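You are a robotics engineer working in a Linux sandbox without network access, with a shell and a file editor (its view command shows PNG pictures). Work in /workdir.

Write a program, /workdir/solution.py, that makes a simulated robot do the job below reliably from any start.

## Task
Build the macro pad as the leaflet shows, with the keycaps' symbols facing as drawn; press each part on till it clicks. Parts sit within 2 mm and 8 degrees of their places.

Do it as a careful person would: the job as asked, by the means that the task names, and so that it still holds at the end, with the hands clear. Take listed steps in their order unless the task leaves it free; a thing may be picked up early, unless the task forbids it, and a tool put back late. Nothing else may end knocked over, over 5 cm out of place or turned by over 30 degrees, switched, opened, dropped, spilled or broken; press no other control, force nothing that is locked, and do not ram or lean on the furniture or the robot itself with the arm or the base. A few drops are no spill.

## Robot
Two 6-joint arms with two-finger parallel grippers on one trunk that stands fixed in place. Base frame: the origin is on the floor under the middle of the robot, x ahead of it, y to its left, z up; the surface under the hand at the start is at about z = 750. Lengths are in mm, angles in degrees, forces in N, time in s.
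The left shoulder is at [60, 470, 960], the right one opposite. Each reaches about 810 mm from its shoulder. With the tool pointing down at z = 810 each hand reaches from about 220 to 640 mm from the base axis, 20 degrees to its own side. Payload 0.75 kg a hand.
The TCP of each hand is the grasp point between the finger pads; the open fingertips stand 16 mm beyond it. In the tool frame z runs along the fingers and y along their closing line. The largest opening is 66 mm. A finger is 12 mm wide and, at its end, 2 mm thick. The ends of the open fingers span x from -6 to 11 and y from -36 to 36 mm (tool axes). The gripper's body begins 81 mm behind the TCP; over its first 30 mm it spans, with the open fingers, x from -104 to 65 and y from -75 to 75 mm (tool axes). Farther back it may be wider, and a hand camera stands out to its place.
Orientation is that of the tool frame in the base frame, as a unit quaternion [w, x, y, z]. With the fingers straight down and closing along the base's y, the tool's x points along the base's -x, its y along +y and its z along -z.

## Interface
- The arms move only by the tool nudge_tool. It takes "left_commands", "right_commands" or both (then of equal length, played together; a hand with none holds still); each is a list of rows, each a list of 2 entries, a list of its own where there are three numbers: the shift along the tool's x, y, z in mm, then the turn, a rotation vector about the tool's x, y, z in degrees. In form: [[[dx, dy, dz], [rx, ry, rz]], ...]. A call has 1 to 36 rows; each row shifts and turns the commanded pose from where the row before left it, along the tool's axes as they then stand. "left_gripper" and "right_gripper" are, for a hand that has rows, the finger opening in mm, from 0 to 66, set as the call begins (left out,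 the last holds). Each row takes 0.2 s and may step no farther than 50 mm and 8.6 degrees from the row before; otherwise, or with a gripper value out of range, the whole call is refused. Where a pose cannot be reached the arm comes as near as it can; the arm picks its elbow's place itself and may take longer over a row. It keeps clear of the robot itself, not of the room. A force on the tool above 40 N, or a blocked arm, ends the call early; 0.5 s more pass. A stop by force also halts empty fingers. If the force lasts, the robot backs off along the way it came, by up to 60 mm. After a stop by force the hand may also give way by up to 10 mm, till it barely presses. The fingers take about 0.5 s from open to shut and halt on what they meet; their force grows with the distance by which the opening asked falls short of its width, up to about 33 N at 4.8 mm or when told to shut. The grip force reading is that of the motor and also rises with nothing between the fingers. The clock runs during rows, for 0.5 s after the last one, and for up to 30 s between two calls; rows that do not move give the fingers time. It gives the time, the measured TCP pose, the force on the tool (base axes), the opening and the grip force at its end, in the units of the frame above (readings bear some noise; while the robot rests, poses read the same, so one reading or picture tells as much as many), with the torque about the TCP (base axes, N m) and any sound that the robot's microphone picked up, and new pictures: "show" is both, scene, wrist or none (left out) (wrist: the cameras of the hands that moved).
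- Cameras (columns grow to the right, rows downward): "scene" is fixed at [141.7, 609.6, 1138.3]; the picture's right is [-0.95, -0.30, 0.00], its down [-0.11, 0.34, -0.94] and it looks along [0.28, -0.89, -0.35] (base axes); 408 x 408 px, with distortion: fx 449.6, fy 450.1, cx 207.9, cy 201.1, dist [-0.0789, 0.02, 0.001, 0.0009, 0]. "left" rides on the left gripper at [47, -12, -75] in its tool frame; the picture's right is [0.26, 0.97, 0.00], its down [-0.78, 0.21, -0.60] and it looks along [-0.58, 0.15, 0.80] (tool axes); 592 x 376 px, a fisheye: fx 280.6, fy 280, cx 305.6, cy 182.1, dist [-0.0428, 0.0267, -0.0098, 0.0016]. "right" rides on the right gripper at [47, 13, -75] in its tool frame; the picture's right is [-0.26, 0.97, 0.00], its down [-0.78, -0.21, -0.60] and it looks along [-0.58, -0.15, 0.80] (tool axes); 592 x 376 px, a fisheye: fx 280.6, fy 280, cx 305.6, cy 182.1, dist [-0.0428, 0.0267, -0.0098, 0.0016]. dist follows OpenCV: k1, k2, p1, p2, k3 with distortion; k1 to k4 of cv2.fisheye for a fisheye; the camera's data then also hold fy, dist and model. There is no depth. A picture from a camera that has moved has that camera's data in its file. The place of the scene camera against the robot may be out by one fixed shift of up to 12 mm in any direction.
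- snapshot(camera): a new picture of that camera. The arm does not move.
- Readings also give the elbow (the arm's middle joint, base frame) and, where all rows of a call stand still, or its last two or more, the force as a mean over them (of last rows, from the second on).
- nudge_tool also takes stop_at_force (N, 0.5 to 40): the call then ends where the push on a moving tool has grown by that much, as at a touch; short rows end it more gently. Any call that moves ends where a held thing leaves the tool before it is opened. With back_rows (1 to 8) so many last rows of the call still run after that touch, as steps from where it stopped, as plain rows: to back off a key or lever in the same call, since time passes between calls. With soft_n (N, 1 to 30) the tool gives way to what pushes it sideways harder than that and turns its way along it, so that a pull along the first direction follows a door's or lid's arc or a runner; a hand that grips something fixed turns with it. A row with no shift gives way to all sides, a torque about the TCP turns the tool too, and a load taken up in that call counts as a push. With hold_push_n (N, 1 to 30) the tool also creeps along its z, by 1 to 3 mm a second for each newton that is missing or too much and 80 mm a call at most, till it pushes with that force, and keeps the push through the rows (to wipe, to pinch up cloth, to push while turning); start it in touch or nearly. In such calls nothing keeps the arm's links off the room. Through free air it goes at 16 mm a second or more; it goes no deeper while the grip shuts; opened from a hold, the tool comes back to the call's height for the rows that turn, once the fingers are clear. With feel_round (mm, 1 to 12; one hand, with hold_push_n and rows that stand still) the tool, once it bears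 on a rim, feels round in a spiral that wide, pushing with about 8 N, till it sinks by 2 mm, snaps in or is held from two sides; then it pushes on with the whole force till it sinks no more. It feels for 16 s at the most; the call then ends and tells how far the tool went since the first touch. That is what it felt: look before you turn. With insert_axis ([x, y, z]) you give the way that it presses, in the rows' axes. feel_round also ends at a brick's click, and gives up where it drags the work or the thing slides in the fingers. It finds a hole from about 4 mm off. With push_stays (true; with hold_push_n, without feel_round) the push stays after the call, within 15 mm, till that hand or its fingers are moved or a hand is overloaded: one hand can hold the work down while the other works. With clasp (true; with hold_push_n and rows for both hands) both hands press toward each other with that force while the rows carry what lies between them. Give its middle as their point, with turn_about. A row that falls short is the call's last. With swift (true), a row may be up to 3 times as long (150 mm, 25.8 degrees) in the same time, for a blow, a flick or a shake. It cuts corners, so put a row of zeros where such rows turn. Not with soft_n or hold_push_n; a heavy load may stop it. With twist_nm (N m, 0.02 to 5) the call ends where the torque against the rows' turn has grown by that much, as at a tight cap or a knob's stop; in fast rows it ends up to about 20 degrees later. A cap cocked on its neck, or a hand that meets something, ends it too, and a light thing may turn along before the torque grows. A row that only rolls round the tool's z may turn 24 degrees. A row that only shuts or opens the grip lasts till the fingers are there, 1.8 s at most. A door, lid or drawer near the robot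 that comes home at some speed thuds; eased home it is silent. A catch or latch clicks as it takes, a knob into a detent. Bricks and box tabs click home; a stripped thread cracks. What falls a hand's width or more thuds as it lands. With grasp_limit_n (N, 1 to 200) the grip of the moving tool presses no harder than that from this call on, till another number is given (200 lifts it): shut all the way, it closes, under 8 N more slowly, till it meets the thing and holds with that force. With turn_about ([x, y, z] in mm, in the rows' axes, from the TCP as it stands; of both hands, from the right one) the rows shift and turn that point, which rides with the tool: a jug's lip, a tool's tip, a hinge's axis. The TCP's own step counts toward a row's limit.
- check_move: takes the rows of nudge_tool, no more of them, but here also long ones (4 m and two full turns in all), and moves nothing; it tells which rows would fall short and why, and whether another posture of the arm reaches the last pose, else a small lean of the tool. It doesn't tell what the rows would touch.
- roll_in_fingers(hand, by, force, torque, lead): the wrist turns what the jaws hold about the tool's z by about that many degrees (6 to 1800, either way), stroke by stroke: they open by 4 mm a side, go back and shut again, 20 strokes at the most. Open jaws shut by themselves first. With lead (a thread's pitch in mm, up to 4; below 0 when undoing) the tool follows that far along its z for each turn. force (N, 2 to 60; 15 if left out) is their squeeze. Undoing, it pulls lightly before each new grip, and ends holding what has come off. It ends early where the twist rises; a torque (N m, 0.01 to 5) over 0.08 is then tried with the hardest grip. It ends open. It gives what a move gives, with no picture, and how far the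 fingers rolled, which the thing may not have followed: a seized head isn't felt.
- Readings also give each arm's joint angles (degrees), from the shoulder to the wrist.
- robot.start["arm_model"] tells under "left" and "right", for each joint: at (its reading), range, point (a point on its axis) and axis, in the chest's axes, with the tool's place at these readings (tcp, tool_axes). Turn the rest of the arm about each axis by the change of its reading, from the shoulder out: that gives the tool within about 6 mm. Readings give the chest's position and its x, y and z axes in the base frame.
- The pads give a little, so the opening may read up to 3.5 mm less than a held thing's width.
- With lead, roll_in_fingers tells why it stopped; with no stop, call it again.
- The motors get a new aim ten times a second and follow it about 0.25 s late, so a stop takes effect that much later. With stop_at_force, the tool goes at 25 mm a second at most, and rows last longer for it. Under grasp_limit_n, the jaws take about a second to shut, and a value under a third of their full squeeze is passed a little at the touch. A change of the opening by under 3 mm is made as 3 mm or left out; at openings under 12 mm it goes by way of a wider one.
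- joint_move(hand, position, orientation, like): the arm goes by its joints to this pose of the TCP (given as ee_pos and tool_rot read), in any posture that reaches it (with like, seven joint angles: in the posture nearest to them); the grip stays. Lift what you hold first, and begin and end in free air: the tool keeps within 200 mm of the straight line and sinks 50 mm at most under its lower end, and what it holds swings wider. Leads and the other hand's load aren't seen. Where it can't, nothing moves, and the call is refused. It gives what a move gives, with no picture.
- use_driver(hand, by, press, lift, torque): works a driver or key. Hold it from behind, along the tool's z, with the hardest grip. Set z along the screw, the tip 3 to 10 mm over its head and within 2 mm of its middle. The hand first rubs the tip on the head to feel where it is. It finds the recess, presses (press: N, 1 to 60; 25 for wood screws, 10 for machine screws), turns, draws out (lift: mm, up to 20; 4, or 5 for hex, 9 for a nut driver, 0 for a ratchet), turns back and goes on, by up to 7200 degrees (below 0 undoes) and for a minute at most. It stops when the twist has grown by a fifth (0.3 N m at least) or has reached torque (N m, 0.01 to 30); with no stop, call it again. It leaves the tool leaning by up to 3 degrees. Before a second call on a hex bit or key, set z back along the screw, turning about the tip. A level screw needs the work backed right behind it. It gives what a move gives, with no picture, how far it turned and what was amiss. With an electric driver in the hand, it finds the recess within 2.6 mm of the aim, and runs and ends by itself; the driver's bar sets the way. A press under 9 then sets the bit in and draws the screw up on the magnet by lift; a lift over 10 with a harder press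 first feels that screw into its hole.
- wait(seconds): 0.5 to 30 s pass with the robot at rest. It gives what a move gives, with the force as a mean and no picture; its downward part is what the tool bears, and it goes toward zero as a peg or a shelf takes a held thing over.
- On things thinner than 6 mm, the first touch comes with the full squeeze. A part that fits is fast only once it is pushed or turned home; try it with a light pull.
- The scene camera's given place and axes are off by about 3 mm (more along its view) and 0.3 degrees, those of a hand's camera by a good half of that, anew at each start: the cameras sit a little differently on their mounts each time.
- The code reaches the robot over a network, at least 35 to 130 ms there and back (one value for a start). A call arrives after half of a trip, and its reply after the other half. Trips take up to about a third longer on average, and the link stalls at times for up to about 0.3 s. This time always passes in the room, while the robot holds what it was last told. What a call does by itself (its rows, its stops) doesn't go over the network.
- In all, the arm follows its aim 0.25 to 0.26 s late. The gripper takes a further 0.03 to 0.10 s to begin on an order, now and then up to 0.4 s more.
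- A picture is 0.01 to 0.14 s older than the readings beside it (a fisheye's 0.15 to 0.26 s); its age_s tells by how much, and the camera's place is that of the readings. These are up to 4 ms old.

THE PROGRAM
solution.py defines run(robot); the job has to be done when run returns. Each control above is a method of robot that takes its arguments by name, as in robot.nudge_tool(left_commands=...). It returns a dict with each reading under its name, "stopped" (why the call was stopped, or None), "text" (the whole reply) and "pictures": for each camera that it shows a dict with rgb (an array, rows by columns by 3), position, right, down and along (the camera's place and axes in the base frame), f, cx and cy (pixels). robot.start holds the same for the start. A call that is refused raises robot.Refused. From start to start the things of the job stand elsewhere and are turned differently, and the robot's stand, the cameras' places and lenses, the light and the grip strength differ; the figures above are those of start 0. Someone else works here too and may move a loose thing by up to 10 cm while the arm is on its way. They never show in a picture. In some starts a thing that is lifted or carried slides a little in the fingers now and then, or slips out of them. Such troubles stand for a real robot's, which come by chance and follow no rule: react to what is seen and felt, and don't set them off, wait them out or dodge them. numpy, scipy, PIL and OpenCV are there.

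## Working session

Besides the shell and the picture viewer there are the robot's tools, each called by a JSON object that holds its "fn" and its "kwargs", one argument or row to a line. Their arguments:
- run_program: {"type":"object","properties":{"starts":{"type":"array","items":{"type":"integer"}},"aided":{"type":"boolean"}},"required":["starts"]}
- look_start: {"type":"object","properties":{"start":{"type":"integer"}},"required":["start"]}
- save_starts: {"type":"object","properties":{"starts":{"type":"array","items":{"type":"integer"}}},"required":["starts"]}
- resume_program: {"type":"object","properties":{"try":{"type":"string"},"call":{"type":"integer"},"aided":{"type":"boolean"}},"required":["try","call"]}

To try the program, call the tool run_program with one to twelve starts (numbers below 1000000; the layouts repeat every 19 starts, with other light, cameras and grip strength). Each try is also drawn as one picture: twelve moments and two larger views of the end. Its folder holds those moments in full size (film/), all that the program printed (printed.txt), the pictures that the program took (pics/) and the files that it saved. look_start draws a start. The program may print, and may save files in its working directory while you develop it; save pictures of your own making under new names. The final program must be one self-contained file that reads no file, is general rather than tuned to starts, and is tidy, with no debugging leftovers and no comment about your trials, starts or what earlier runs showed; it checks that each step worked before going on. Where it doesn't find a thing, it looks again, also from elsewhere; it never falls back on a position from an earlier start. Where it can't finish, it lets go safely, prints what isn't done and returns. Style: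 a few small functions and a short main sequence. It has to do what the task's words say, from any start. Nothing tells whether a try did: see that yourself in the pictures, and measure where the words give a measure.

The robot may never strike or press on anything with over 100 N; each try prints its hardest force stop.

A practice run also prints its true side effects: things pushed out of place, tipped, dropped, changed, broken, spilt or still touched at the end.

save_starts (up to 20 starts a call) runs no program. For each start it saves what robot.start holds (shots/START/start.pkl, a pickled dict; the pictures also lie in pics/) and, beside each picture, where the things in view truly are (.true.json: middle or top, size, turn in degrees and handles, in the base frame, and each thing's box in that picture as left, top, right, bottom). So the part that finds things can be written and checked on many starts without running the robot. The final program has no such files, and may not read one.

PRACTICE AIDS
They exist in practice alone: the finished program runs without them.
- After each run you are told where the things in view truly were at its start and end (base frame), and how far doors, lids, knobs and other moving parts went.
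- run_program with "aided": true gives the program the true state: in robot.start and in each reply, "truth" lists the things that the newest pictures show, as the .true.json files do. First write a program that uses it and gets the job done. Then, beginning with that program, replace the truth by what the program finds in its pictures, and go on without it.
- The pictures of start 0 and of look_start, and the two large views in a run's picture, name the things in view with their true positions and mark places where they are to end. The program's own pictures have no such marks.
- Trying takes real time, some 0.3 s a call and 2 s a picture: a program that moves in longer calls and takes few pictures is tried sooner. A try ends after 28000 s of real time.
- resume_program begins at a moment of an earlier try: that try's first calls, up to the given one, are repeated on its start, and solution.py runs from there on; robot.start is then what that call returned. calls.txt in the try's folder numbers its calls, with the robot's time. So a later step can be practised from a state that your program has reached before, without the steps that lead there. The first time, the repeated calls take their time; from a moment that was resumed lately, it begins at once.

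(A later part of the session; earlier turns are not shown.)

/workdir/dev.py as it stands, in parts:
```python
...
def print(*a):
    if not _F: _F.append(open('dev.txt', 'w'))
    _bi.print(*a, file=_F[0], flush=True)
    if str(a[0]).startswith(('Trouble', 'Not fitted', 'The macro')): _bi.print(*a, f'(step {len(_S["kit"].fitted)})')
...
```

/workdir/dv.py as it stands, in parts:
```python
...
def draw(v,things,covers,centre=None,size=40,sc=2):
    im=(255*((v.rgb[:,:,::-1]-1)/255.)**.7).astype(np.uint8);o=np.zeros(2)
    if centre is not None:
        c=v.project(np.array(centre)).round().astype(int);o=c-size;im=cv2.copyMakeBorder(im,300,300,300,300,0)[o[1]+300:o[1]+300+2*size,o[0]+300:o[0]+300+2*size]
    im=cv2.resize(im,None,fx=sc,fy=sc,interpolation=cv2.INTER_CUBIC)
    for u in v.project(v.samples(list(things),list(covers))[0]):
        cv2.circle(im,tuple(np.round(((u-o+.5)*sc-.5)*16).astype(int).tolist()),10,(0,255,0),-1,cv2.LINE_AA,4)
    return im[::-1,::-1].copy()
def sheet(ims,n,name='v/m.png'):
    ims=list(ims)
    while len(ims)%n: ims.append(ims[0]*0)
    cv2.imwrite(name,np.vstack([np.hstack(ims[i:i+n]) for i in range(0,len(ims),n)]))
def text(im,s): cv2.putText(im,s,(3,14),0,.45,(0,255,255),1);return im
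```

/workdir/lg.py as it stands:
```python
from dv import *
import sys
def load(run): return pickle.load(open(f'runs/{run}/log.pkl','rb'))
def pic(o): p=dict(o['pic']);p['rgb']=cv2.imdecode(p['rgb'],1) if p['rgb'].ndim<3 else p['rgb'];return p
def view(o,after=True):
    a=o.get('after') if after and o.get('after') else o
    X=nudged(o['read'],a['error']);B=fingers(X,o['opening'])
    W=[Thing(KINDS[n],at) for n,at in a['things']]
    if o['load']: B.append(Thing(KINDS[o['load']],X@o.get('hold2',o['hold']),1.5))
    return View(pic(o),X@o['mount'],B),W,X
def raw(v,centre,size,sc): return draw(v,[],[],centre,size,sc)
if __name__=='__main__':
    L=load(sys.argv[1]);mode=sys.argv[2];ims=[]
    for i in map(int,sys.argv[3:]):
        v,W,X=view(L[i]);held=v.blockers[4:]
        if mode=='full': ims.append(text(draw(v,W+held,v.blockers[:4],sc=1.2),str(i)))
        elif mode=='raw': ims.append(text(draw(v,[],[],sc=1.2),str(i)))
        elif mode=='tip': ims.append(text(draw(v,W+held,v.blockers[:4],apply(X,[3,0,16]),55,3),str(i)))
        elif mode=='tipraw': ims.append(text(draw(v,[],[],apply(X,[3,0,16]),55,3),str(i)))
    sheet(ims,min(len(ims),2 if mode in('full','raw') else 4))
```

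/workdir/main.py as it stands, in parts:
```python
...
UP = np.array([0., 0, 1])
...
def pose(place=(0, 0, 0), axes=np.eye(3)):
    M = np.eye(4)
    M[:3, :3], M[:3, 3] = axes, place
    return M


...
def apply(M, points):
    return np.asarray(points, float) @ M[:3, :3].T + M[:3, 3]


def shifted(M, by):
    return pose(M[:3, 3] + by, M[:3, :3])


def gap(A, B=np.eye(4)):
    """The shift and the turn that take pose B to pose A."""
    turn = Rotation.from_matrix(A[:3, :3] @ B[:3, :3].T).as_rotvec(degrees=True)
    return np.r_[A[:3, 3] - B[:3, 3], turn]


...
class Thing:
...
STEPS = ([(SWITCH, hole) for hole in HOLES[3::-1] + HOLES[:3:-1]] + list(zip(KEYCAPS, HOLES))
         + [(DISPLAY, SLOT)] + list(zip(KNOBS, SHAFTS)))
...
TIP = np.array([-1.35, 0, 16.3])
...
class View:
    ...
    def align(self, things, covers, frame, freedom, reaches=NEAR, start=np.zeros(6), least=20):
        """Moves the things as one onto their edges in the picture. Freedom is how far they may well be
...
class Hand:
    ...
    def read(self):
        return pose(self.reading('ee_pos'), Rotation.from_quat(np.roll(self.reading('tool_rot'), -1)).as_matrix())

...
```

```bash
cd /workdir && awk '/^===== 17/{p=1} p' runs/038_start57/dev.txt | grep -v "settle\|sight\|SQUEEZE" | cut -c1-210 | head -90
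```

```text
===== 17 small knob [309.4  59.4 762.5] tilt 0 yaw 1 c879 FIT right tilt 32 stretch 487 roll -120 at [309.  53. 773.] open 30 cost 38 crowd 0
  look#142 c881 t=1168 [0.67, 1.0] err [-1.5  0.7  4.2  1.   0.7 -0.4] small knob [309.9  59.6 754.6] 1.4 tip [-1.4 -0.7 78.3]
  look#143 c883 t=1171 [0.77, 0.95] err [-0.9  0.9  4.4  0.5  1.  -0.3] small knob [310.   59.5 754.6] 1.1 tip [ 2.5  1.5 22. ]
  look#144 c906 t=1190 [0.76, 0.9] err [-0.9  0.7  4.6 -0.2  1.1 -0.2] small knob [309.9  59.5 754.6] 1.6 tip [0.6 0.8 3.5]
  look#145 c917 t=1200 [0.77, 0.9] err [-0.9  0.7  4.6 -0.5  1.2 -0.3] small knob [309.9  59.5 754.6] 2.2 tip [0.4 0.5 3.5]
  GRIP right 19.2 13.1 moved [-2.5  1.6  0.1] tip [0.   0.47 3.53] key switch [353.0, -42.0, 777.0] yaw -90.0 tilt 0
  look#146 c922 t=1208 [0.72, 0.72] err [ 2.4  2.   0.2  1.5 -0.  -1.4] pad [391.5 -92.3 772.4] 1.2 tip 
     hold 0.78 [ 3.7 -1.2 46.6 -2.8  1.5 -0.3] tip [0.7 2.5 2.9] open 19.2 tool [-1.5  0.1 -0.4] green keycap [397.0, -99.0, 787.0] yaw -89.0 tilt 0
  look#147 c924 t=1211 [0.73, 0.73] err [ 2.4  1.6  0.4  1.5 -0.3 -1.5] pad [391.5 -92.3 772.4] 1.2 tip 
     hold 0.86 [ 2.7  1.8 30.2 -3.7  2.4  0.1] tip [1.  3.  2.6] open 19.2 tool [ 0.3 -1.1 -0. ] green keycap [397.0, -99.0, 787.0] yaw -89.0 tilt 0
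  look#148 c941 t=1226 [0.76, 0.77] err [ 2.6  1.9  0.1  1.4 -0.2 -1.6] pad [391.5 -92.3 772.4] 1.2 tip 
     hold 0.9 [ 0.1 -0.5 13.6 -6.8  4.8 -0.8] tip [1.3 3.5 2.6] open 19.2 tool [-0.2 -0.3 -0.5] green keycap [397.0, -99.0, 787.0] yaw -89.0 tilt 0
   TEXT the right tool went since the first touch: [-2.9, 3.4, -14.0]
   TEXT stopped in row 3 (right hand): it sank and bears again, or is held from two sides; the commanded pose is now the measured one
  PUSH c943 small knob feel [-1.6  7.  -2.6 -3.8  4.4 -0.7] [-2.6, -1.3, 3.4] 16.3 dt 10.1 clicked False
  look#149 c944 t=1239 [0.74, 0.75] err [ 3.   1.6  0.1  1.4 -0.3 -1.7] pad [391.5 -92.3 772.4] 1.2 tip 
     hold 0.63 [ -1.2   3.1  -1.2 -30.2   1.3  -1. ] tip [1.1 6.7 4.5] open 16.3 tool [ 2.8 -0.6 -0.5] key switch [397.0, -98.0, 777.0] yaw -89.0 tilt 0
Trouble: the small knob did not click
RECOVER 1 c944
  look#150 c949 t=1247 [0.69, 0.71] err [ 6.  -0.2 -0.2  0.6 -0.1 -1.1] pad [391.6 -92.4 772.4] 1.6 tip 
     hold 0.71 [ 4.9 -0.4 62.3 -6.6  0.8 -0.3] tip [1.2 6.5 4.4] open 16.6 tool [26.9 -1.6  0.4] green keycap [397.0, -99.0, 787.0] yaw -89.0 tilt 0
  look#151 c951 t=1250 [0.7, 0.72] err [ 5.7 -0.8 -0.8  0.7 -0.3 -1.3] pad [391.6 -92.4 772.4] 1.6 tip 
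     hold 0.66 [ 1.4 -1.  27.3 -5.2  1.8 -2. ] tip [1.5 6.6 4.2] open 16.6 tool [28.1 -2.9 -0.1] green keycap [397.0, -99.0, 787.0] yaw -89.0 tilt 0
  look#152 c957 t=1256 [0.68, 0.68] err [ 5.6 -0.7 -1.   0.6 -0.3 -1.3] pad [391.6 -92.4 772.4] 1.6 tip 
     hold 0.63 [ 0.3 -0.7 14.8 -5.9  3.2 -2.3] tip [1.7 6.8 4.1] open 16.6 tool [28.  -2.7 -0.1] green keycap [397.0, -99.0, 787.0] yaw -89.0 tilt 0
   TEXT the right tool went since the first touch: [-4.6, 3.2, -12.8]
   TEXT stopped in row 3 (right hand): it sank and bears again, or is held from two sides; the commanded pose is now the measured one
  PUSH c959 small knob feel [ -2.9   0.2  -2.8 -11.8   3.5  -0.4] [-0.4, -0.2, 0.7] 14.4 dt 8.8 clicked False
  look#153 c960 t=1268 [0.73, 0.74] err [ 5.3 -0.4 -0.7  0.8 -0.4 -1.3] pad [391.6 -92.4 772.4] 1.6 tip 
     hold 0.22 [ -3.3   0.6  -2.4 -11.6   3.4  -0.5] tip [1.7 6.8 4.1] open 14.4 tool [22.3 -1.9  1.9] key switch [397.0, -99.0, 777.0] yaw -89.0 tilt 0
Trouble: the small knob did not click
RECOVER 2 c960
SURVEY [('pad', 389, -94, 1), ('board', 375, -89, 0), ('large k', 310, 115, 0)] floor 754.9 [array([ 0. ,  0.1,  0.2,  1.6, -0.5, -1.1]), array([ 0.2, -1.1,  0.5, -1. ,  2.4,  4. ])] MISSING []
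  look#171 c1006 t=1366 [0.69, 0.7] err [ 3.  -2.1  0.4  0.6 -0.3 -1.4] pad [389.3 -93.6 772.7] 1.3 tip 
     hold 0.32 [ 0.9 -5.2 59.7 -6.8  1.  -3.5] tip [1.7 6.8 4.1] open 14.6 tool [27.  -5.3 -0.5] green keycap [397.0, -99.0, 787.0] yaw -89.0 tilt 0
Trouble: the small knob does not lie right in the fingers
RECOVER 3 c1006
SET DOWN c1007
   put right tilt 36 stretch 288 roll -49 at [ 361. -214.  774.] small knob [ 361.8 -209.5  766.6] tilt 30 yaw -33
  orient#172 c1009 [0.82] err [ 0.3 -1.8 -0.7  1.3 -0.4 -1.5] roll -69 89.1
     hold 0.24 [-51.1 -70.8   1.4 -28.2  13.6 -33. ] tip [1.7 6.8 4.1] open 14.6 tool [  3.2  -1.4 -30.9] white keycap [354.0, -99.0, 787.0] yaw -89.0 tilt 0
  orient#174 c1021 [1.0] err [ 0.4  0.2 -0.   1.3 -0.4 -1.4] roll -78 85.3
  INSPECT#174 c1021 t=1387 [1.0] [ 362. -209.  767.] score 0.81 small knob [ 358.4 -215.5  763.5] tilt 1 yaw 60 | key switch [354.0, -99.0, 777.0] yaw -89.0 tilt 0
===== 17 small knob [ 358.4 -215.5  763.5] tilt 1 yaw 60 c1021 FIT right tilt 31 stretch 302 roll -67 at [ 356. -221.  774.] open 30 cost 28 crowd 0
  look#175 c1023 t=1390 [0.93, 0.94] err [ 0.4 -1.2 -1.   1.9 -0.4 -1.4] small knob [ 358.4 -215.7  755.6] 1.2 tip [ 1.   0.9 72.4]
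  look#176 c1025 t=1393 [0.9, 0.85] err [ 0.6 -1.3 -0.9  1.3 -0.5 -1.6] small knob [ 358.5 -215.9  755.6] 1.2 tip [ 5.   2.7 23.6]
  look#177 c1048 t=1412 [0.85, 0.86] err [ 0.9 -1.3 -0.7  0.6 -0.6 -1.7] small knob [ 358.2 -215.9  755.6] 0.0 tip [1.3 0.3 3.5]
  look#178 c1069 t=1430 [0.84, 0.89] err [ 0.8 -1.  -0.7  0.6 -0.8 -1.7] small knob [ 357.8 -215.7  755.6] -0.8 tip [0.2 1.  3.8]
  GRIP right 19.2 13.0 moved [-0.3 -0.8  0. ] tip [0.3  0.91 3.83] key switch [354.0, -99.0, 777.0] yaw -89.0 tilt 0
  look#179 c1073 t=1437 [0.77, 0.77] err [ 0.3 -0.1  0.3  1.4  0.1 -1.2] pad [389.2 -93.6 772.7] 1.2 tip 
     hold 0.93 [-3.9  0.3 54.6  4.9 -0.1 -1.6] tip [0.  0.1 3.4] open 19.2 tool [ 0.3 -0.1 -0. ] green keycap [397.0, -99.0, 787.0] yaw -89.0 tilt 0
  look#180 c1075 t=1440 [0.71, 0.72] err [-0.3  0.5  0.3  1.4 -0.  -1.3] pad [389.2 -93.6 772.7] 1.2 tip 
     hold 0.9 [-2.3 -4.2 26.5 -0.5 -0.4 -1.9] tip [-0.   0.3  3.1] open 19.2 tool [-4.3 -0.2 -0.3] green keycap [397.0, -99.0, 787.0] yaw -89.0 tilt 0
  look#181 c1089 t=1452 [0.76, 0.77] err [-0.3  0.3  0.6  1.4 -0.2 -1.4] pad [389.2 -93.6 772.7] 1.2 tip 
     hold 0.81 [ 0.4 -0.3 13.5  0.3 -1.  -1.8] tip [-0.2  0.2  2.9] open 19.2 tool [-4.3 -0.2 -0.4] green keycap [397.0, -99.0, 787.0] yaw -89.0 tilt 0
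   TEXT the right tool went since the first touch: [1.2, 3.4, -14.4]
   TEXT stopped in row 3 (right hand): it sank and bears again, or is held from two sides; the commanded pose is now the measured one
  PUSH c1091 small knob feel [ 2.6  5.7 -2.8  2.  -2.  -1.7] [-2.6, -2.1, 4.0] 17.5 dt 4.4 clicked False
  look#182 c1092 t=1459 [0.77, 0.76] err [-0.2  0.   0.4  1.2 -0.1 -1.5] pad [389.2 -93.6 772.7] 1.2 tip 
     hold 0.49 [ 2.7  5.3 -3.   1.8 -2.  -1.8] tip [-0.2  0.2  2.9] open 17.5 tool [-2.9 -1.2 -0.4] key switch [397.0, -98.0, 777.0] yaw -89.0 tilt 0
Trouble: the small knob did not click
RECOVER 4 c1092
SURVEY [('pad', 389, -94, 1), ('board', 375, -89, 0), ('large k', 310, 116, -1)] floor 754.9 [array([-0. , -0.2, -0.2,  1.8, -0.3, -1.3]), array([ 0.2, -0.9,  0.7, -0.8,  2.4,  3.9])] MISSING []
  look#198 c1133 t=1541 [0.77, 0.78] err [-0.8  0.4  0.5  1.6  0.  -1.2] pad [388.6 -94.3 772.7] 0.5 tip 
     hold 0.43 [-3.2 -0.6 52.8  0.2 -0.1 -1.3] tip [-0.2  0.2  2.9] open 17.8 tool [-4.4  0.8  0.1] green keycap [396.0, -99.0, 787.0] yaw -90.0 tilt 0
Trouble: the small knob does not lie right in the fingers
RECOVER 5 c1133
  look#199 c1136 t=1545 [0.77, 0.76] err [-0.5  0.4  0.5  1.5  0.  -1.2] pad [388.6 -94.3 772.7] 0.5 tip 
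     hold 0.54 [-2.4 -0.1 53.2  0.2 -0.1 -1.3] tip [-0.2  0.2  2.9] open 17.8 tool [-4.4  0.7  0.1] green keycap [396.0, -99.0, 787.0] yaw -90.0 tilt 0
Trouble: the small knob does not lie right in the fingers
RECOVER 6 c1136
Trouble: the pad was not found
RECOVER 7 c1166
Trouble: the pad was not found
RECOVER 8 c1197
SURVEY [('pad', 389, -94, 1), ('board', 375, -89, 0), ('large k', 310, 116, 0)] floor 754.9 [array([-0. , -0.2, -0.7,  1.8, -0.4, -1. ]), array([ 0. , -1. ,  0.9, -0.7,  2.4,  4. ])] MISSING []
  look#235 c1237 t=1756 [0.75, 0.75] err [-0.3  1.   0.3  1.5  0.1 -1. ] pad [388.9 -94.  772.7] 0.7 tip 
     hold 0.45 [-3.8 -0.3 53.5 -0.2  0.1 -1.4] tip [-0.2  0.2  2.9] open 17.8 tool [-4.8  0.9  0.1] green keycap [396.0, -99.0, 787.0] yaw -90.0 tilt 0
Trouble: the small knob does not lie right in the fingers
SET DOWN c1237
   put right tilt 30 stretch 301 roll -75 at [ 358. -214.  773.] small knob [ 362.  -208.7  763.2] tilt 3 yaw -11
  orient#236 c1239 [0.88] err [ 0.2 -0.3 -1.2  1.7 -0.1 -1.3] roll -101 119.4
     hold 0.57 [-50.2 -69.8   1.2   1.5  -1.7 -11.6] tip [2.5 5.5 2.1] open 17.8 tool [ -2.    0.3 -10.2] white keycap [353.0, -100.0, 787.0] yaw -89.0 tilt 0
  orient#238 c1249 [1.0] err [ 0.4  0.2 -0.3  1.6 -0.5 -1.2] roll -78 85.1
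  INSPECT#238 c1249 t=1774 [1.0] [ 358. -213.  764.] score 0.88 small knob [ 357.7 -215.8  763.5] tilt 2 yaw 20 | key switch [353.0, -100.0, 777.0] yaw -89.0 tilt 0
Not fitted: small knob, large knob.
cpu 116
```

```bash
cd /workdir && cat > t65.py <<'E'
# pictures right after a feel that did not click
from lg import *
import re
def cases(run,names):
    for f in sorted(glob.glob(f'runs/{run}_*/dev.txt')):
        T=open(f).read().split('\n');r=f.split('/')[1];L=None
        for i,l in enumerate(T):
            if l.startswith('  PUSH') and ' feel ' in l and 'False' in l and any(n in l for n in names):
                m=next((re.match(r'  look#(\d+)',x) for x in T[i:i+4] if x.startswith('  look#')),None)
                b=[re.match(r'  look#(\d+)',x) for x in T[:i] if x.startswith('  look#')][-1]
                if m:
                    L=L or load(r);yield r,L,int(b[1]),int(m[1]),l
if __name__=='__main__':
    ims=[]
    for r,L,b,i,l in cases(sys.argv[1],sys.argv[2:]):
        v,W,X=view(L[i]);ims.append(text(draw(v,[],[],apply(X,[3,0,10]),70,2),f'{r[9:]} #{i} op {L[i]["opening"]}'))
    sheet(ims,6)
E
python3 t65.py 038 knob
```

```text
(no output)
```

View /workdir/v/m.png

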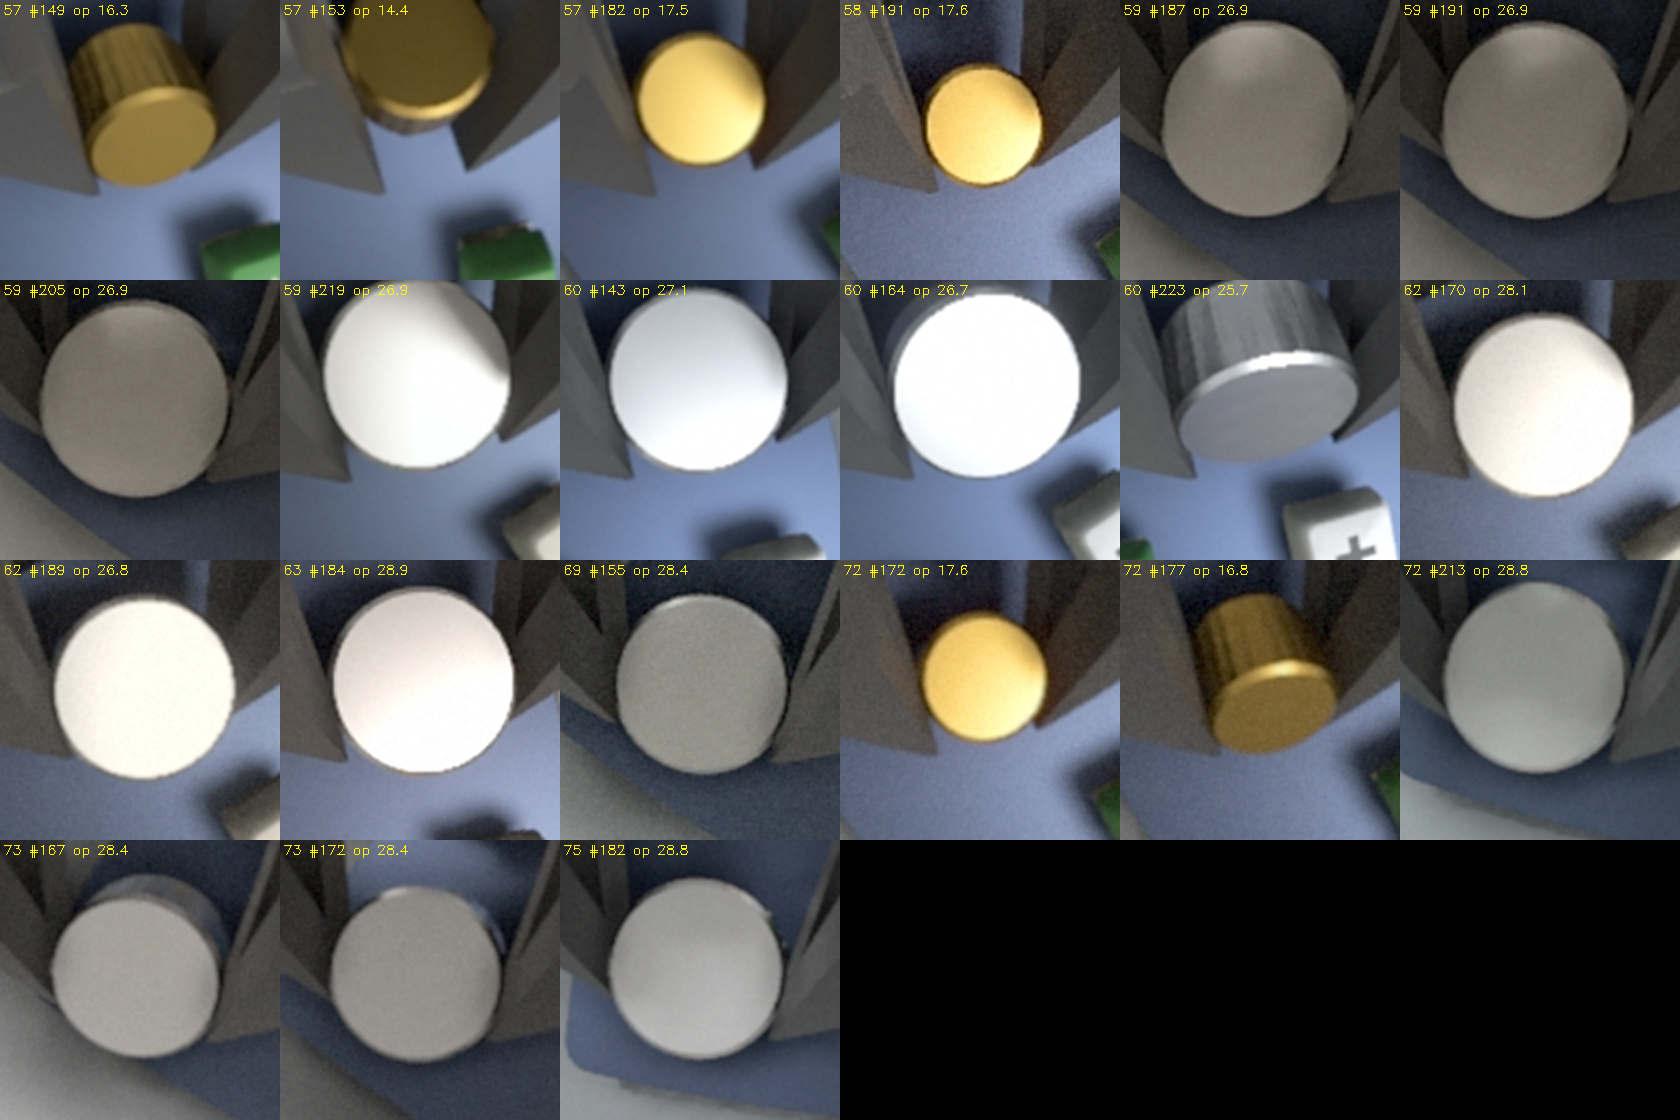

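```bash
cd /workdir && cat > t66.py <<'E'
from t65 import *
ims=[]
for r,L,b,i,l in cases(sys.argv[1],sys.argv[2:]):
    o=L[i];v,W,X=view(o);kind=KINDS[o['load']];spot=STEPS[o['fitted']][1];seat=W[0].at@pose([*spot,kind.seat]);out=[]
    for h in (0,3,6,9,12):
        part=Thing(kind,shifted(seat,h*UP))
        m,move=v.align([part],v.blockers[:4]+W[1:1+o['fitted']],pose(part.place),(.7,.7,3,1,1,2))
        out.append((round(m,2),gap(move@part.at,seat).round(1),move@part.at))
    m,g,at=max(out,key=lambda x:x[0]);T=[t for t in o['truth'] or [] if kind.name[:5] in t['name'] and ('knob' in t['name'])==('knob' in kind.name)]
    print(r[9:],i,kind.name[:6],m,g[:5],'tip',apply(inv(at)@X,TIP).round(1),'F',l.split('] [')[1].split(']')[0],[(t['centre'],t['tilt']) for t in T][:1] if 'knob' in kind.name else '',[x[0] for x in out])
    ims.append(text(draw(v,[Thing(kind,at)],v.blockers[:4],apply(X,[3,0,10]),70,2),f'{r[9:]} #{i} {m} h {g[2]}'))
sheet(ims,6)
E
python3 t66.py 038 knob
```

```text
57 149 small  0.51 [ 0.3  0.8  0.4 -0.7  0.1] tip [-0.2  9.4 -0.7] F -2.6, -1.3, 3.4 [] [np.float64(0.51), np.float64(0.49), np.float64(0.48), np.float64(0.36), np.float64(0.43)]
57 153 small  0.22 [-0.5  0.3 10.6 -0.5 -0.1] tip [ -1.    7.5 -10.3] F -0.4, -0.2, 0.7 [] [np.float64(0.12), np.float64(0.2), np.float64(0.19), np.float64(0.2), np.float64(0.22)]
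57 182 small  0.85 [ 0.3  0.2  4.8  0.  -0. ] tip [ 2.2  5.2 -5. ] F -2.6, -2.1, 4.0 [] [np.float64(0.81), np.float64(0.85), np.float64(0.85), np.float64(0.85), np.float64(0.85)]
58 191 small  0.93 [ 0.4 -0.1  1.6  0.3 -0.1] tip [ 0.5  1.6 -1.4] F -5.0, -4.1, 3.3 [] [np.float64(0.86), np.float64(0.93), np.float64(0.9), np.float64(0.71), np.float64(0.68)]
59 187 large  0.75 [ 0.8 -0.   4.   0.2 -0.6] tip [ 0.3 -2.8 -4.7] F 0.5, 0.7, 4.0 [] [np.float64(0.74), np.float64(0.74), np.float64(0.75), np.float64(0.75), np.float64(0.58)]
59 191 large  0.74 [ 1.  -0.4  2.9 -0.7 -0.5] tip [ 0.  -2.5 -3.6] F -9.4, 8.4, 13.1 [] [np.float64(0.74), np.float64(0.71), np.float64(0.73), np.float64(0.6), np.float64(0.65)]
59 205 large  0.86 [ 0.1 -0.8  2.6  0.5 -0.5] tip [ 0.9 -2.5 -2.4] F -5.7, 7.2, -0.7 [] [np.float64(0.86), np.float64(0.86), np.float64(0.81), np.float64(0.77), np.float64(0.66)]
59 219 large  0.89 [ 0.4 -0.1  2.  -0.3 -1. ] tip [ 2.4  7.  -2.3] F -3.3, -3.7, 3.3 [] [np.float64(0.88), np.float64(0.89), np.float64(0.89), np.float64(0.89), np.float64(0.59)]
60 143 large  0.87 [-0.2 -0.2  0.6 -0.4 -0.1] tip [-0.1  6.1 -1. ] F -2.6, -2.4, 4.7 [] [np.float64(0.82), np.float64(0.82), np.float64(0.83), np.float64(0.87), np.float64(0.53)]
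60 164 large  0.9 [ 0.2  1.9  4.5 -0.8  0.8] tip [ 3.3  7.  -5.1] F 0.0, -1.1, 3.5 [] [np.float64(0.64), np.float64(0.9), np.float64(0.62), np.float64(0.72), np.float64(0.72)]
60 223 large  0.22 [-0.7  0.5 -0.8 -0.2  0.3] tip [ 2.6 14.7  0. ] F -2.0, -0.5, 1.8 [] [np.float64(0.22), np.float64(0.2), np.float64(0.22), np.float64(0.19), np.float64(0.16)]
62 170 large  0.99 [-0.1  0.1 -0.  -0.1 -0. ] tip [ 0.9  1.7 -0.4] F -2.9, -2.3, 2.3 [] [np.float64(0.98), np.float64(0.97), np.float64(0.97), np.float64(0.99), np.float64(0.9)]
62 189 large  1.0 [-0.1  0.9  0.6  0.3  0.5] tip [ 1.7  1.9 -0.6] F -1.5, 0.0, 1.8 [] [np.float64(1.0), np.float64(1.0), np.float64(1.0), np.float64(1.0), np.float64(0.78)]
63 184 large  0.99 [-0.4  0.1 -0.4 -0.   0.3] tip [ 0.6  2.5 -0.1] F -3.1, -1.5, 2.7 [] [np.float64(0.99), np.float64(0.98), np.float64(0.98), np.float64(0.76), np.float64(0.7)]
69 155 large  0.82 [0.5 0.3 4.6 0.6 0.1] tip [ 0.5 -2.8  2.5] F -3.4, 3.2, 1.6 [] [np.float64(0.8), np.float64(0.8), np.float64(0.8), np.float64(0.8), np.float64(0.82)]
72 172 small  0.82 [-0.3  0.5 -0.5  0.3  0.4] tip [ 1.9  3.5 -0. ] F -1.4, -2.8, 5.1 [] [np.float64(0.77), np.float64(0.82), np.float64(0.8), np.float64(0.58), np.float64(0.67)]
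72 177 small  0.72 [ 0.2 -0.   4.2  0.   0.1] tip [ 3.4  8.6 -4.4] F 1.7, 1.5, 0.0 [] [np.float64(0.65), np.float64(0.68), np.float64(0.72), np.float64(0.67), np.float64(0.72)]
72 213 large  0.93 [ 0.6 -0.1  3.6 -0.8 -0.8] tip [-0.3 -3.8 -4.3] F 2.6, -1.5, 3.7 [] [np.float64(0.93), np.float64(0.9), np.float64(0.88), np.float64(0.88), np.float64(0.62)]
73 167 large  0.27 [ 0.7 -0.1 10.3 -0.   0.3] tip [-5.8 -7.9  3.8] F 7.4, -9.6, 6.7 [] [np.float64(0.16), np.float64(0.17), np.float64(0.27), np.float64(0.27), np.float64(0.26)]
73 172 large  0.83 [ 1.7 -2.3  7.3  1.1  1.2] tip [-0.8  0.3  0.9] F -9.0, 14.7, 12.8 [] [np.float64(0.8), np.float64(0.81), np.float64(0.83), np.float64(0.81), np.float64(0.79)]
75 182 large  0.89 [ 0.5 -0.   3.3 -1.   0.4] tip [-0.4 -2.1 -0.9] F -3.1, -6.2, 6.8 [] [np.float64(0.89), np.float64(0.89), np.float64(0.88), np.float64(0.87), np.float64(0.45)]
```

```bash
cd /workdir && for s in 57 59 63 73; do awk '/^===== 16/{p=1} /^===== 17/{p=0} p' runs/038_start$s/dev.txt | grep  "hold\|PUSH\|GRIP\|=====" | sed 's/ key switch.*//; s/ [a-z]* keycap \[.*//' | cut -c1-150; done
```

```text
===== 16 display [296.6 -68.7 765.9] tilt 0 yaw -0 c831 FIT right tilt 30 stretch 378 roll -94 at [297. -75. 779.] open 27 cost 37 crowd 0
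  GRIP right 16.1 16.5 moved [-0.5 -1.5 -2. ] tip [-0.    0.52 10.29]
     hold 0.79 [-3.1  2.8 55.   8.5 -0.3 -1.5] tip [ 0.3 -1.2 10. ] open 16.1 tool [ 0.2 -0.5 -0.1]
     hold 0.89 [ -0.5  -3.6  20.4 -10.4   0.8   0.5] tip [ 0.3 -1.1 10. ] open 16.1 tool [-7.5 -0.3  0. ]
     hold 0.87 [ -0.5   0.6   8.8 -10.7   3.4   0.3] tip [ 0.5 -1.1  9.9] open 16.1 tool [-7.5 -0.3 -0. ]
  PUSH c859 display feel [ 1.   1.9  4.3 -9.1  2.4 -1.7] [-4.4, -6.4, 14.7] 15.8 dt 17.8 clicked False
     hold 0.85 [ 0.8  1.8  4.7 -8.6  2.9 -1.9] tip [ 0.6 -1.1  9.9] open 15.8 tool [-6.  -1.3 -2. ]
     hold 0.94 [-4.9 -3.1 35.2 -2.1  2.   0.9] tip [ 0.5 -1.   9.8] open 16.1 tool [-0.7 -0.4  0.3]
     hold 0.9 [-4.5 -4.3 11.  -0.8  3.7  0.2] tip [ 0.6 -1.   9.9] open 16.1 tool [-0.8  0.3 -0.3]
     hold 0.88 [-0.2 -0.6  8.9 -0.2  3.7  0.2] tip [ 0.7 -1.   9.9] open 16.1 tool [-0.6  0.  -0.3]
  PUSH c876 display feel [-4.5 -1.2 -0.2  1.7  3.4 -1. ] [0.2, -1.1, 2.6] 15.8 dt 13.6 clicked True
===== 16 display [351.5 -21.3 768. ] tilt 0 yaw -1 c975 FIT right tilt 30 stretch 449 roll -108 at [351. -27. 782.] open 27 cost 45 crowd 0
  GRIP right 16.1 13.9 moved [0.  0.1 0.2] tip [0.01 1.35 9.47]
     hold 0.85 [-4.   0.6 55.2 13.5 -1.3  0.1] tip [ 0.1 -0.5 11. ] open 16.1 tool [ 0.3 -1.   0.9]
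     hold 0.87 [-2.9  2.  19.3 -1.6  2.9  0.1] tip [ 0.3 -0.3 11.8] open 16.1 tool [-11.9   2.5   1.3]
     hold 0.93 [  0.2  -0.7   8.3 -10.4   5.1   1.1] tip [ 0.5 -0.4 12.8] open 16.1 tool [-12.2   2.8   1.2]
  PUSH c1041 display feel [ 1.8  0.6  4.4 -8.4  3.9  1.4] [9.3, 10.2, 6.1] 15.8 dt 17.8 clicked False
     hold 0.91 [  2.1  -0.8   5.1 -14.1   3.5   0.9] tip [ 0.6 -0.1 12.4] open 15.8 tool [-10.3   1.4   1. ]
     hold 0.91 [-3.3 -4.7 26.7 -3.5  4.2  0.6] tip [ 0.7 -0.  12.3] open 16.1 tool [-1.2  1.   0.1]
     hold 0.92 [-0.4 -2.1 13.1 -2.3  3.3  0.6] tip [ 0.7 -0.1 12.4] open 16.1 tool [ 0.  -0.5  0.1]
     hold 0.93 [-0.4  0.2  8.6 -1.9  4.4  0.6] tip [ 0.7 -0.  12.4] open 16.1 tool [-0.4  0.2  0.2]
  PUSH c1062 display feel [-1.6  1.8 -1.   1.2  3.8  1. ] [3.6, 1.4, 3.6] 15.8 dt 7.8 clicked True
===== 16 display [ 299.2 -114.3  768.5] tilt 0 yaw -1 c950 FIT right tilt 30 stretch 345 roll -82 at [ 299. -120.  782.] open 27 cost 34 crowd 0
  GRIP right 16.1 16.3 moved [1.4 1.6 0.7] tip [ 0.01  1.53 10.19]
     hold 0.88 [-7.6 -6.2 46.4  7.  -0.7 -1.1] tip [ 0.1  2.1 10.6] open 16.1 tool [-1.6 -0.1  0.3]
     hold 0.89 [-4.7 -2.9 11.1 -0.9  4.  -1.2] tip [ 0.3  2.2 11. ] open 16.1 tool [-8.6  1.4  0.5]
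     hold 0.86 [-0.8 -0.4  9.4 -2.3  4.1 -0.8] tip [ 0.4  2.2 11.3] open 16.1 tool [-8.6  1.4  0.6]
     hold 0.94 [ 0.7 -0.4  8.  -6.2  2.5  0. ] tip [ 0.4  2.2 12. ] open 16.1 tool [-8.6  1.4  0.6]
  PUSH c992 display feel [ 2.2  0.2  4.4 -4.5  1.6 -1.5] [3.0, 2.0, 14.2] 15.9 dt 17.9 clicked False
     hold 0.91 [  1.7  -1.3   5.2 -11.7   2.   -0.9] tip [ 0.5  2.3 11.9] open 15.9 tool [-7.1  0.3 -1.2]
     hold 0.86 [-3.5 -4.2 34.6 -3.3 -0.1  0.1] tip [ 0.3  2.4 11.8] open 16.1 tool [-0.   0.7 -0.2]
     hold 0.93 [-3.5 -3.6 13.4 -0.3  1.   0. ] tip [ 0.4  2.5 11.5] open 16.1 tool [-0.7  0.6 -0.1]
     hold 0.91 [-0.6  0.3  8.3 -1.2  3.9  0.3] tip [ 0.6  2.5 11.3] open 16.1 tool [-0.7  0.6  0. ]
  PUSH c1012 display feel [-1.3  0.4  0.   1.2  3.   0.6] [-2.9, -1.3, 1.7] 15.9 dt 10.2 clicked True
===== 16 display [282.9  73.4 766.1] tilt 0 yaw 0 c932 FIT left tilt 30 stretch 366 roll 92 at [283.  79. 780.] open 27 cost 36 crowd 0
  GRIP left 16.2 13.1 moved [-0.2 -0.4  0.2] tip [ 0.03 -1.71  9.92]
     hold 0.77 [-4.4  4.9 53.3  2.3  2.1  0.6] tip [ 0.1 -2.2 10.9] open 16.2 tool [-1.4  0.2  0.6]
     hold 0.69 [-2.8  2.1 19.2  0.6  1.2  0.2] tip [ 0.4 -2.2 10.9] open 16.2 tool [-0.9  0.4  0.5]
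     hold 0.65 [0.3 0.5 9.8 3.5 1.2 0.7] tip [ 0.  -2.5 10.2] open 16.2 tool [-1.1  0.   0.5]
  PUSH c972 display feel [ 3.6 -1.9  4.   3.   0.4  1.7] [-2.7, 3.3, 5.9] 15.9 dt 17.8 clicked False
     hold 0.69 [ 3.3 -1.4  4.7  3.3  0.7  0.8] tip [ 0.4 -2.7  9.6] open 15.9 tool [-1.6 -0.9  1.4]
     hold 0.71 [-2.3  2.2 43.2  9.2  2.4 -0.2] tip [ 0.1 -2.5  9.9] open 16.1 tool [-0.7  0.4 -0. ]
     hold 0.77 [ 0.2  0.7 15.4  1.   0.9 -1. ] tip [ 0.4 -2.8  9.5] open 16.1 tool [-5.5 -1.2 -0.1]
     hold 0.76 [-0.3  0.5  9.3  1.6  0.8 -0.6] tip [ 0.3 -2.9  9.1] open 16.1 tool [-5.3 -0.9  0.3]
  PUSH c994 display feel [-0.2  0.2  0.6 -0.   0.1 -3.1] [-4.3, 3.4, 15.6] 15.9 dt 18.0 clicked False
     hold 0.77 [-0.1  0.7  1.6  1.3 -0.2 -2.8] tip [ 0.2 -3.3  8.5] open 15.9 tool [-7.  -1.3 -2.1]
  PUSH c997 display 29 [ 0.   0.5  1.4  0.8 -0.2 -2.7] [-1.6, 1.9, 14.2] 15.9 dt 1.2 clicked False
  PUSH c998 display 23 [-0.   0.3  0.4  0.3 -0.5 -2.5] [0.4, 1.8, 18.6] 15.9 dt 1.0 clicked True
```

```bash
cd /workdir && cat > t67.py <<'E'
# held part in the looks of one step
from lg import *
ims=[]
for a in sys.argv[2:]:
    s,step,n=a.split(':');L=load(f'{sys.argv[1]}_start{s}')
    for i in [i for i,o in enumerate(L) if o['fitted']==int(step) and o['load']][:int(n)]:
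        v,W,X=view(L[i]);ims.append(text(draw(v,v.blockers[4:],v.blockers[:4],apply(X,[3,0,10]),100,1.6),f'{s} #{i}'))
sheet(ims,5)
E
python3 t67.py 038 57:16:5 59:16:5 63:16:5
```

```text
(no output)
```

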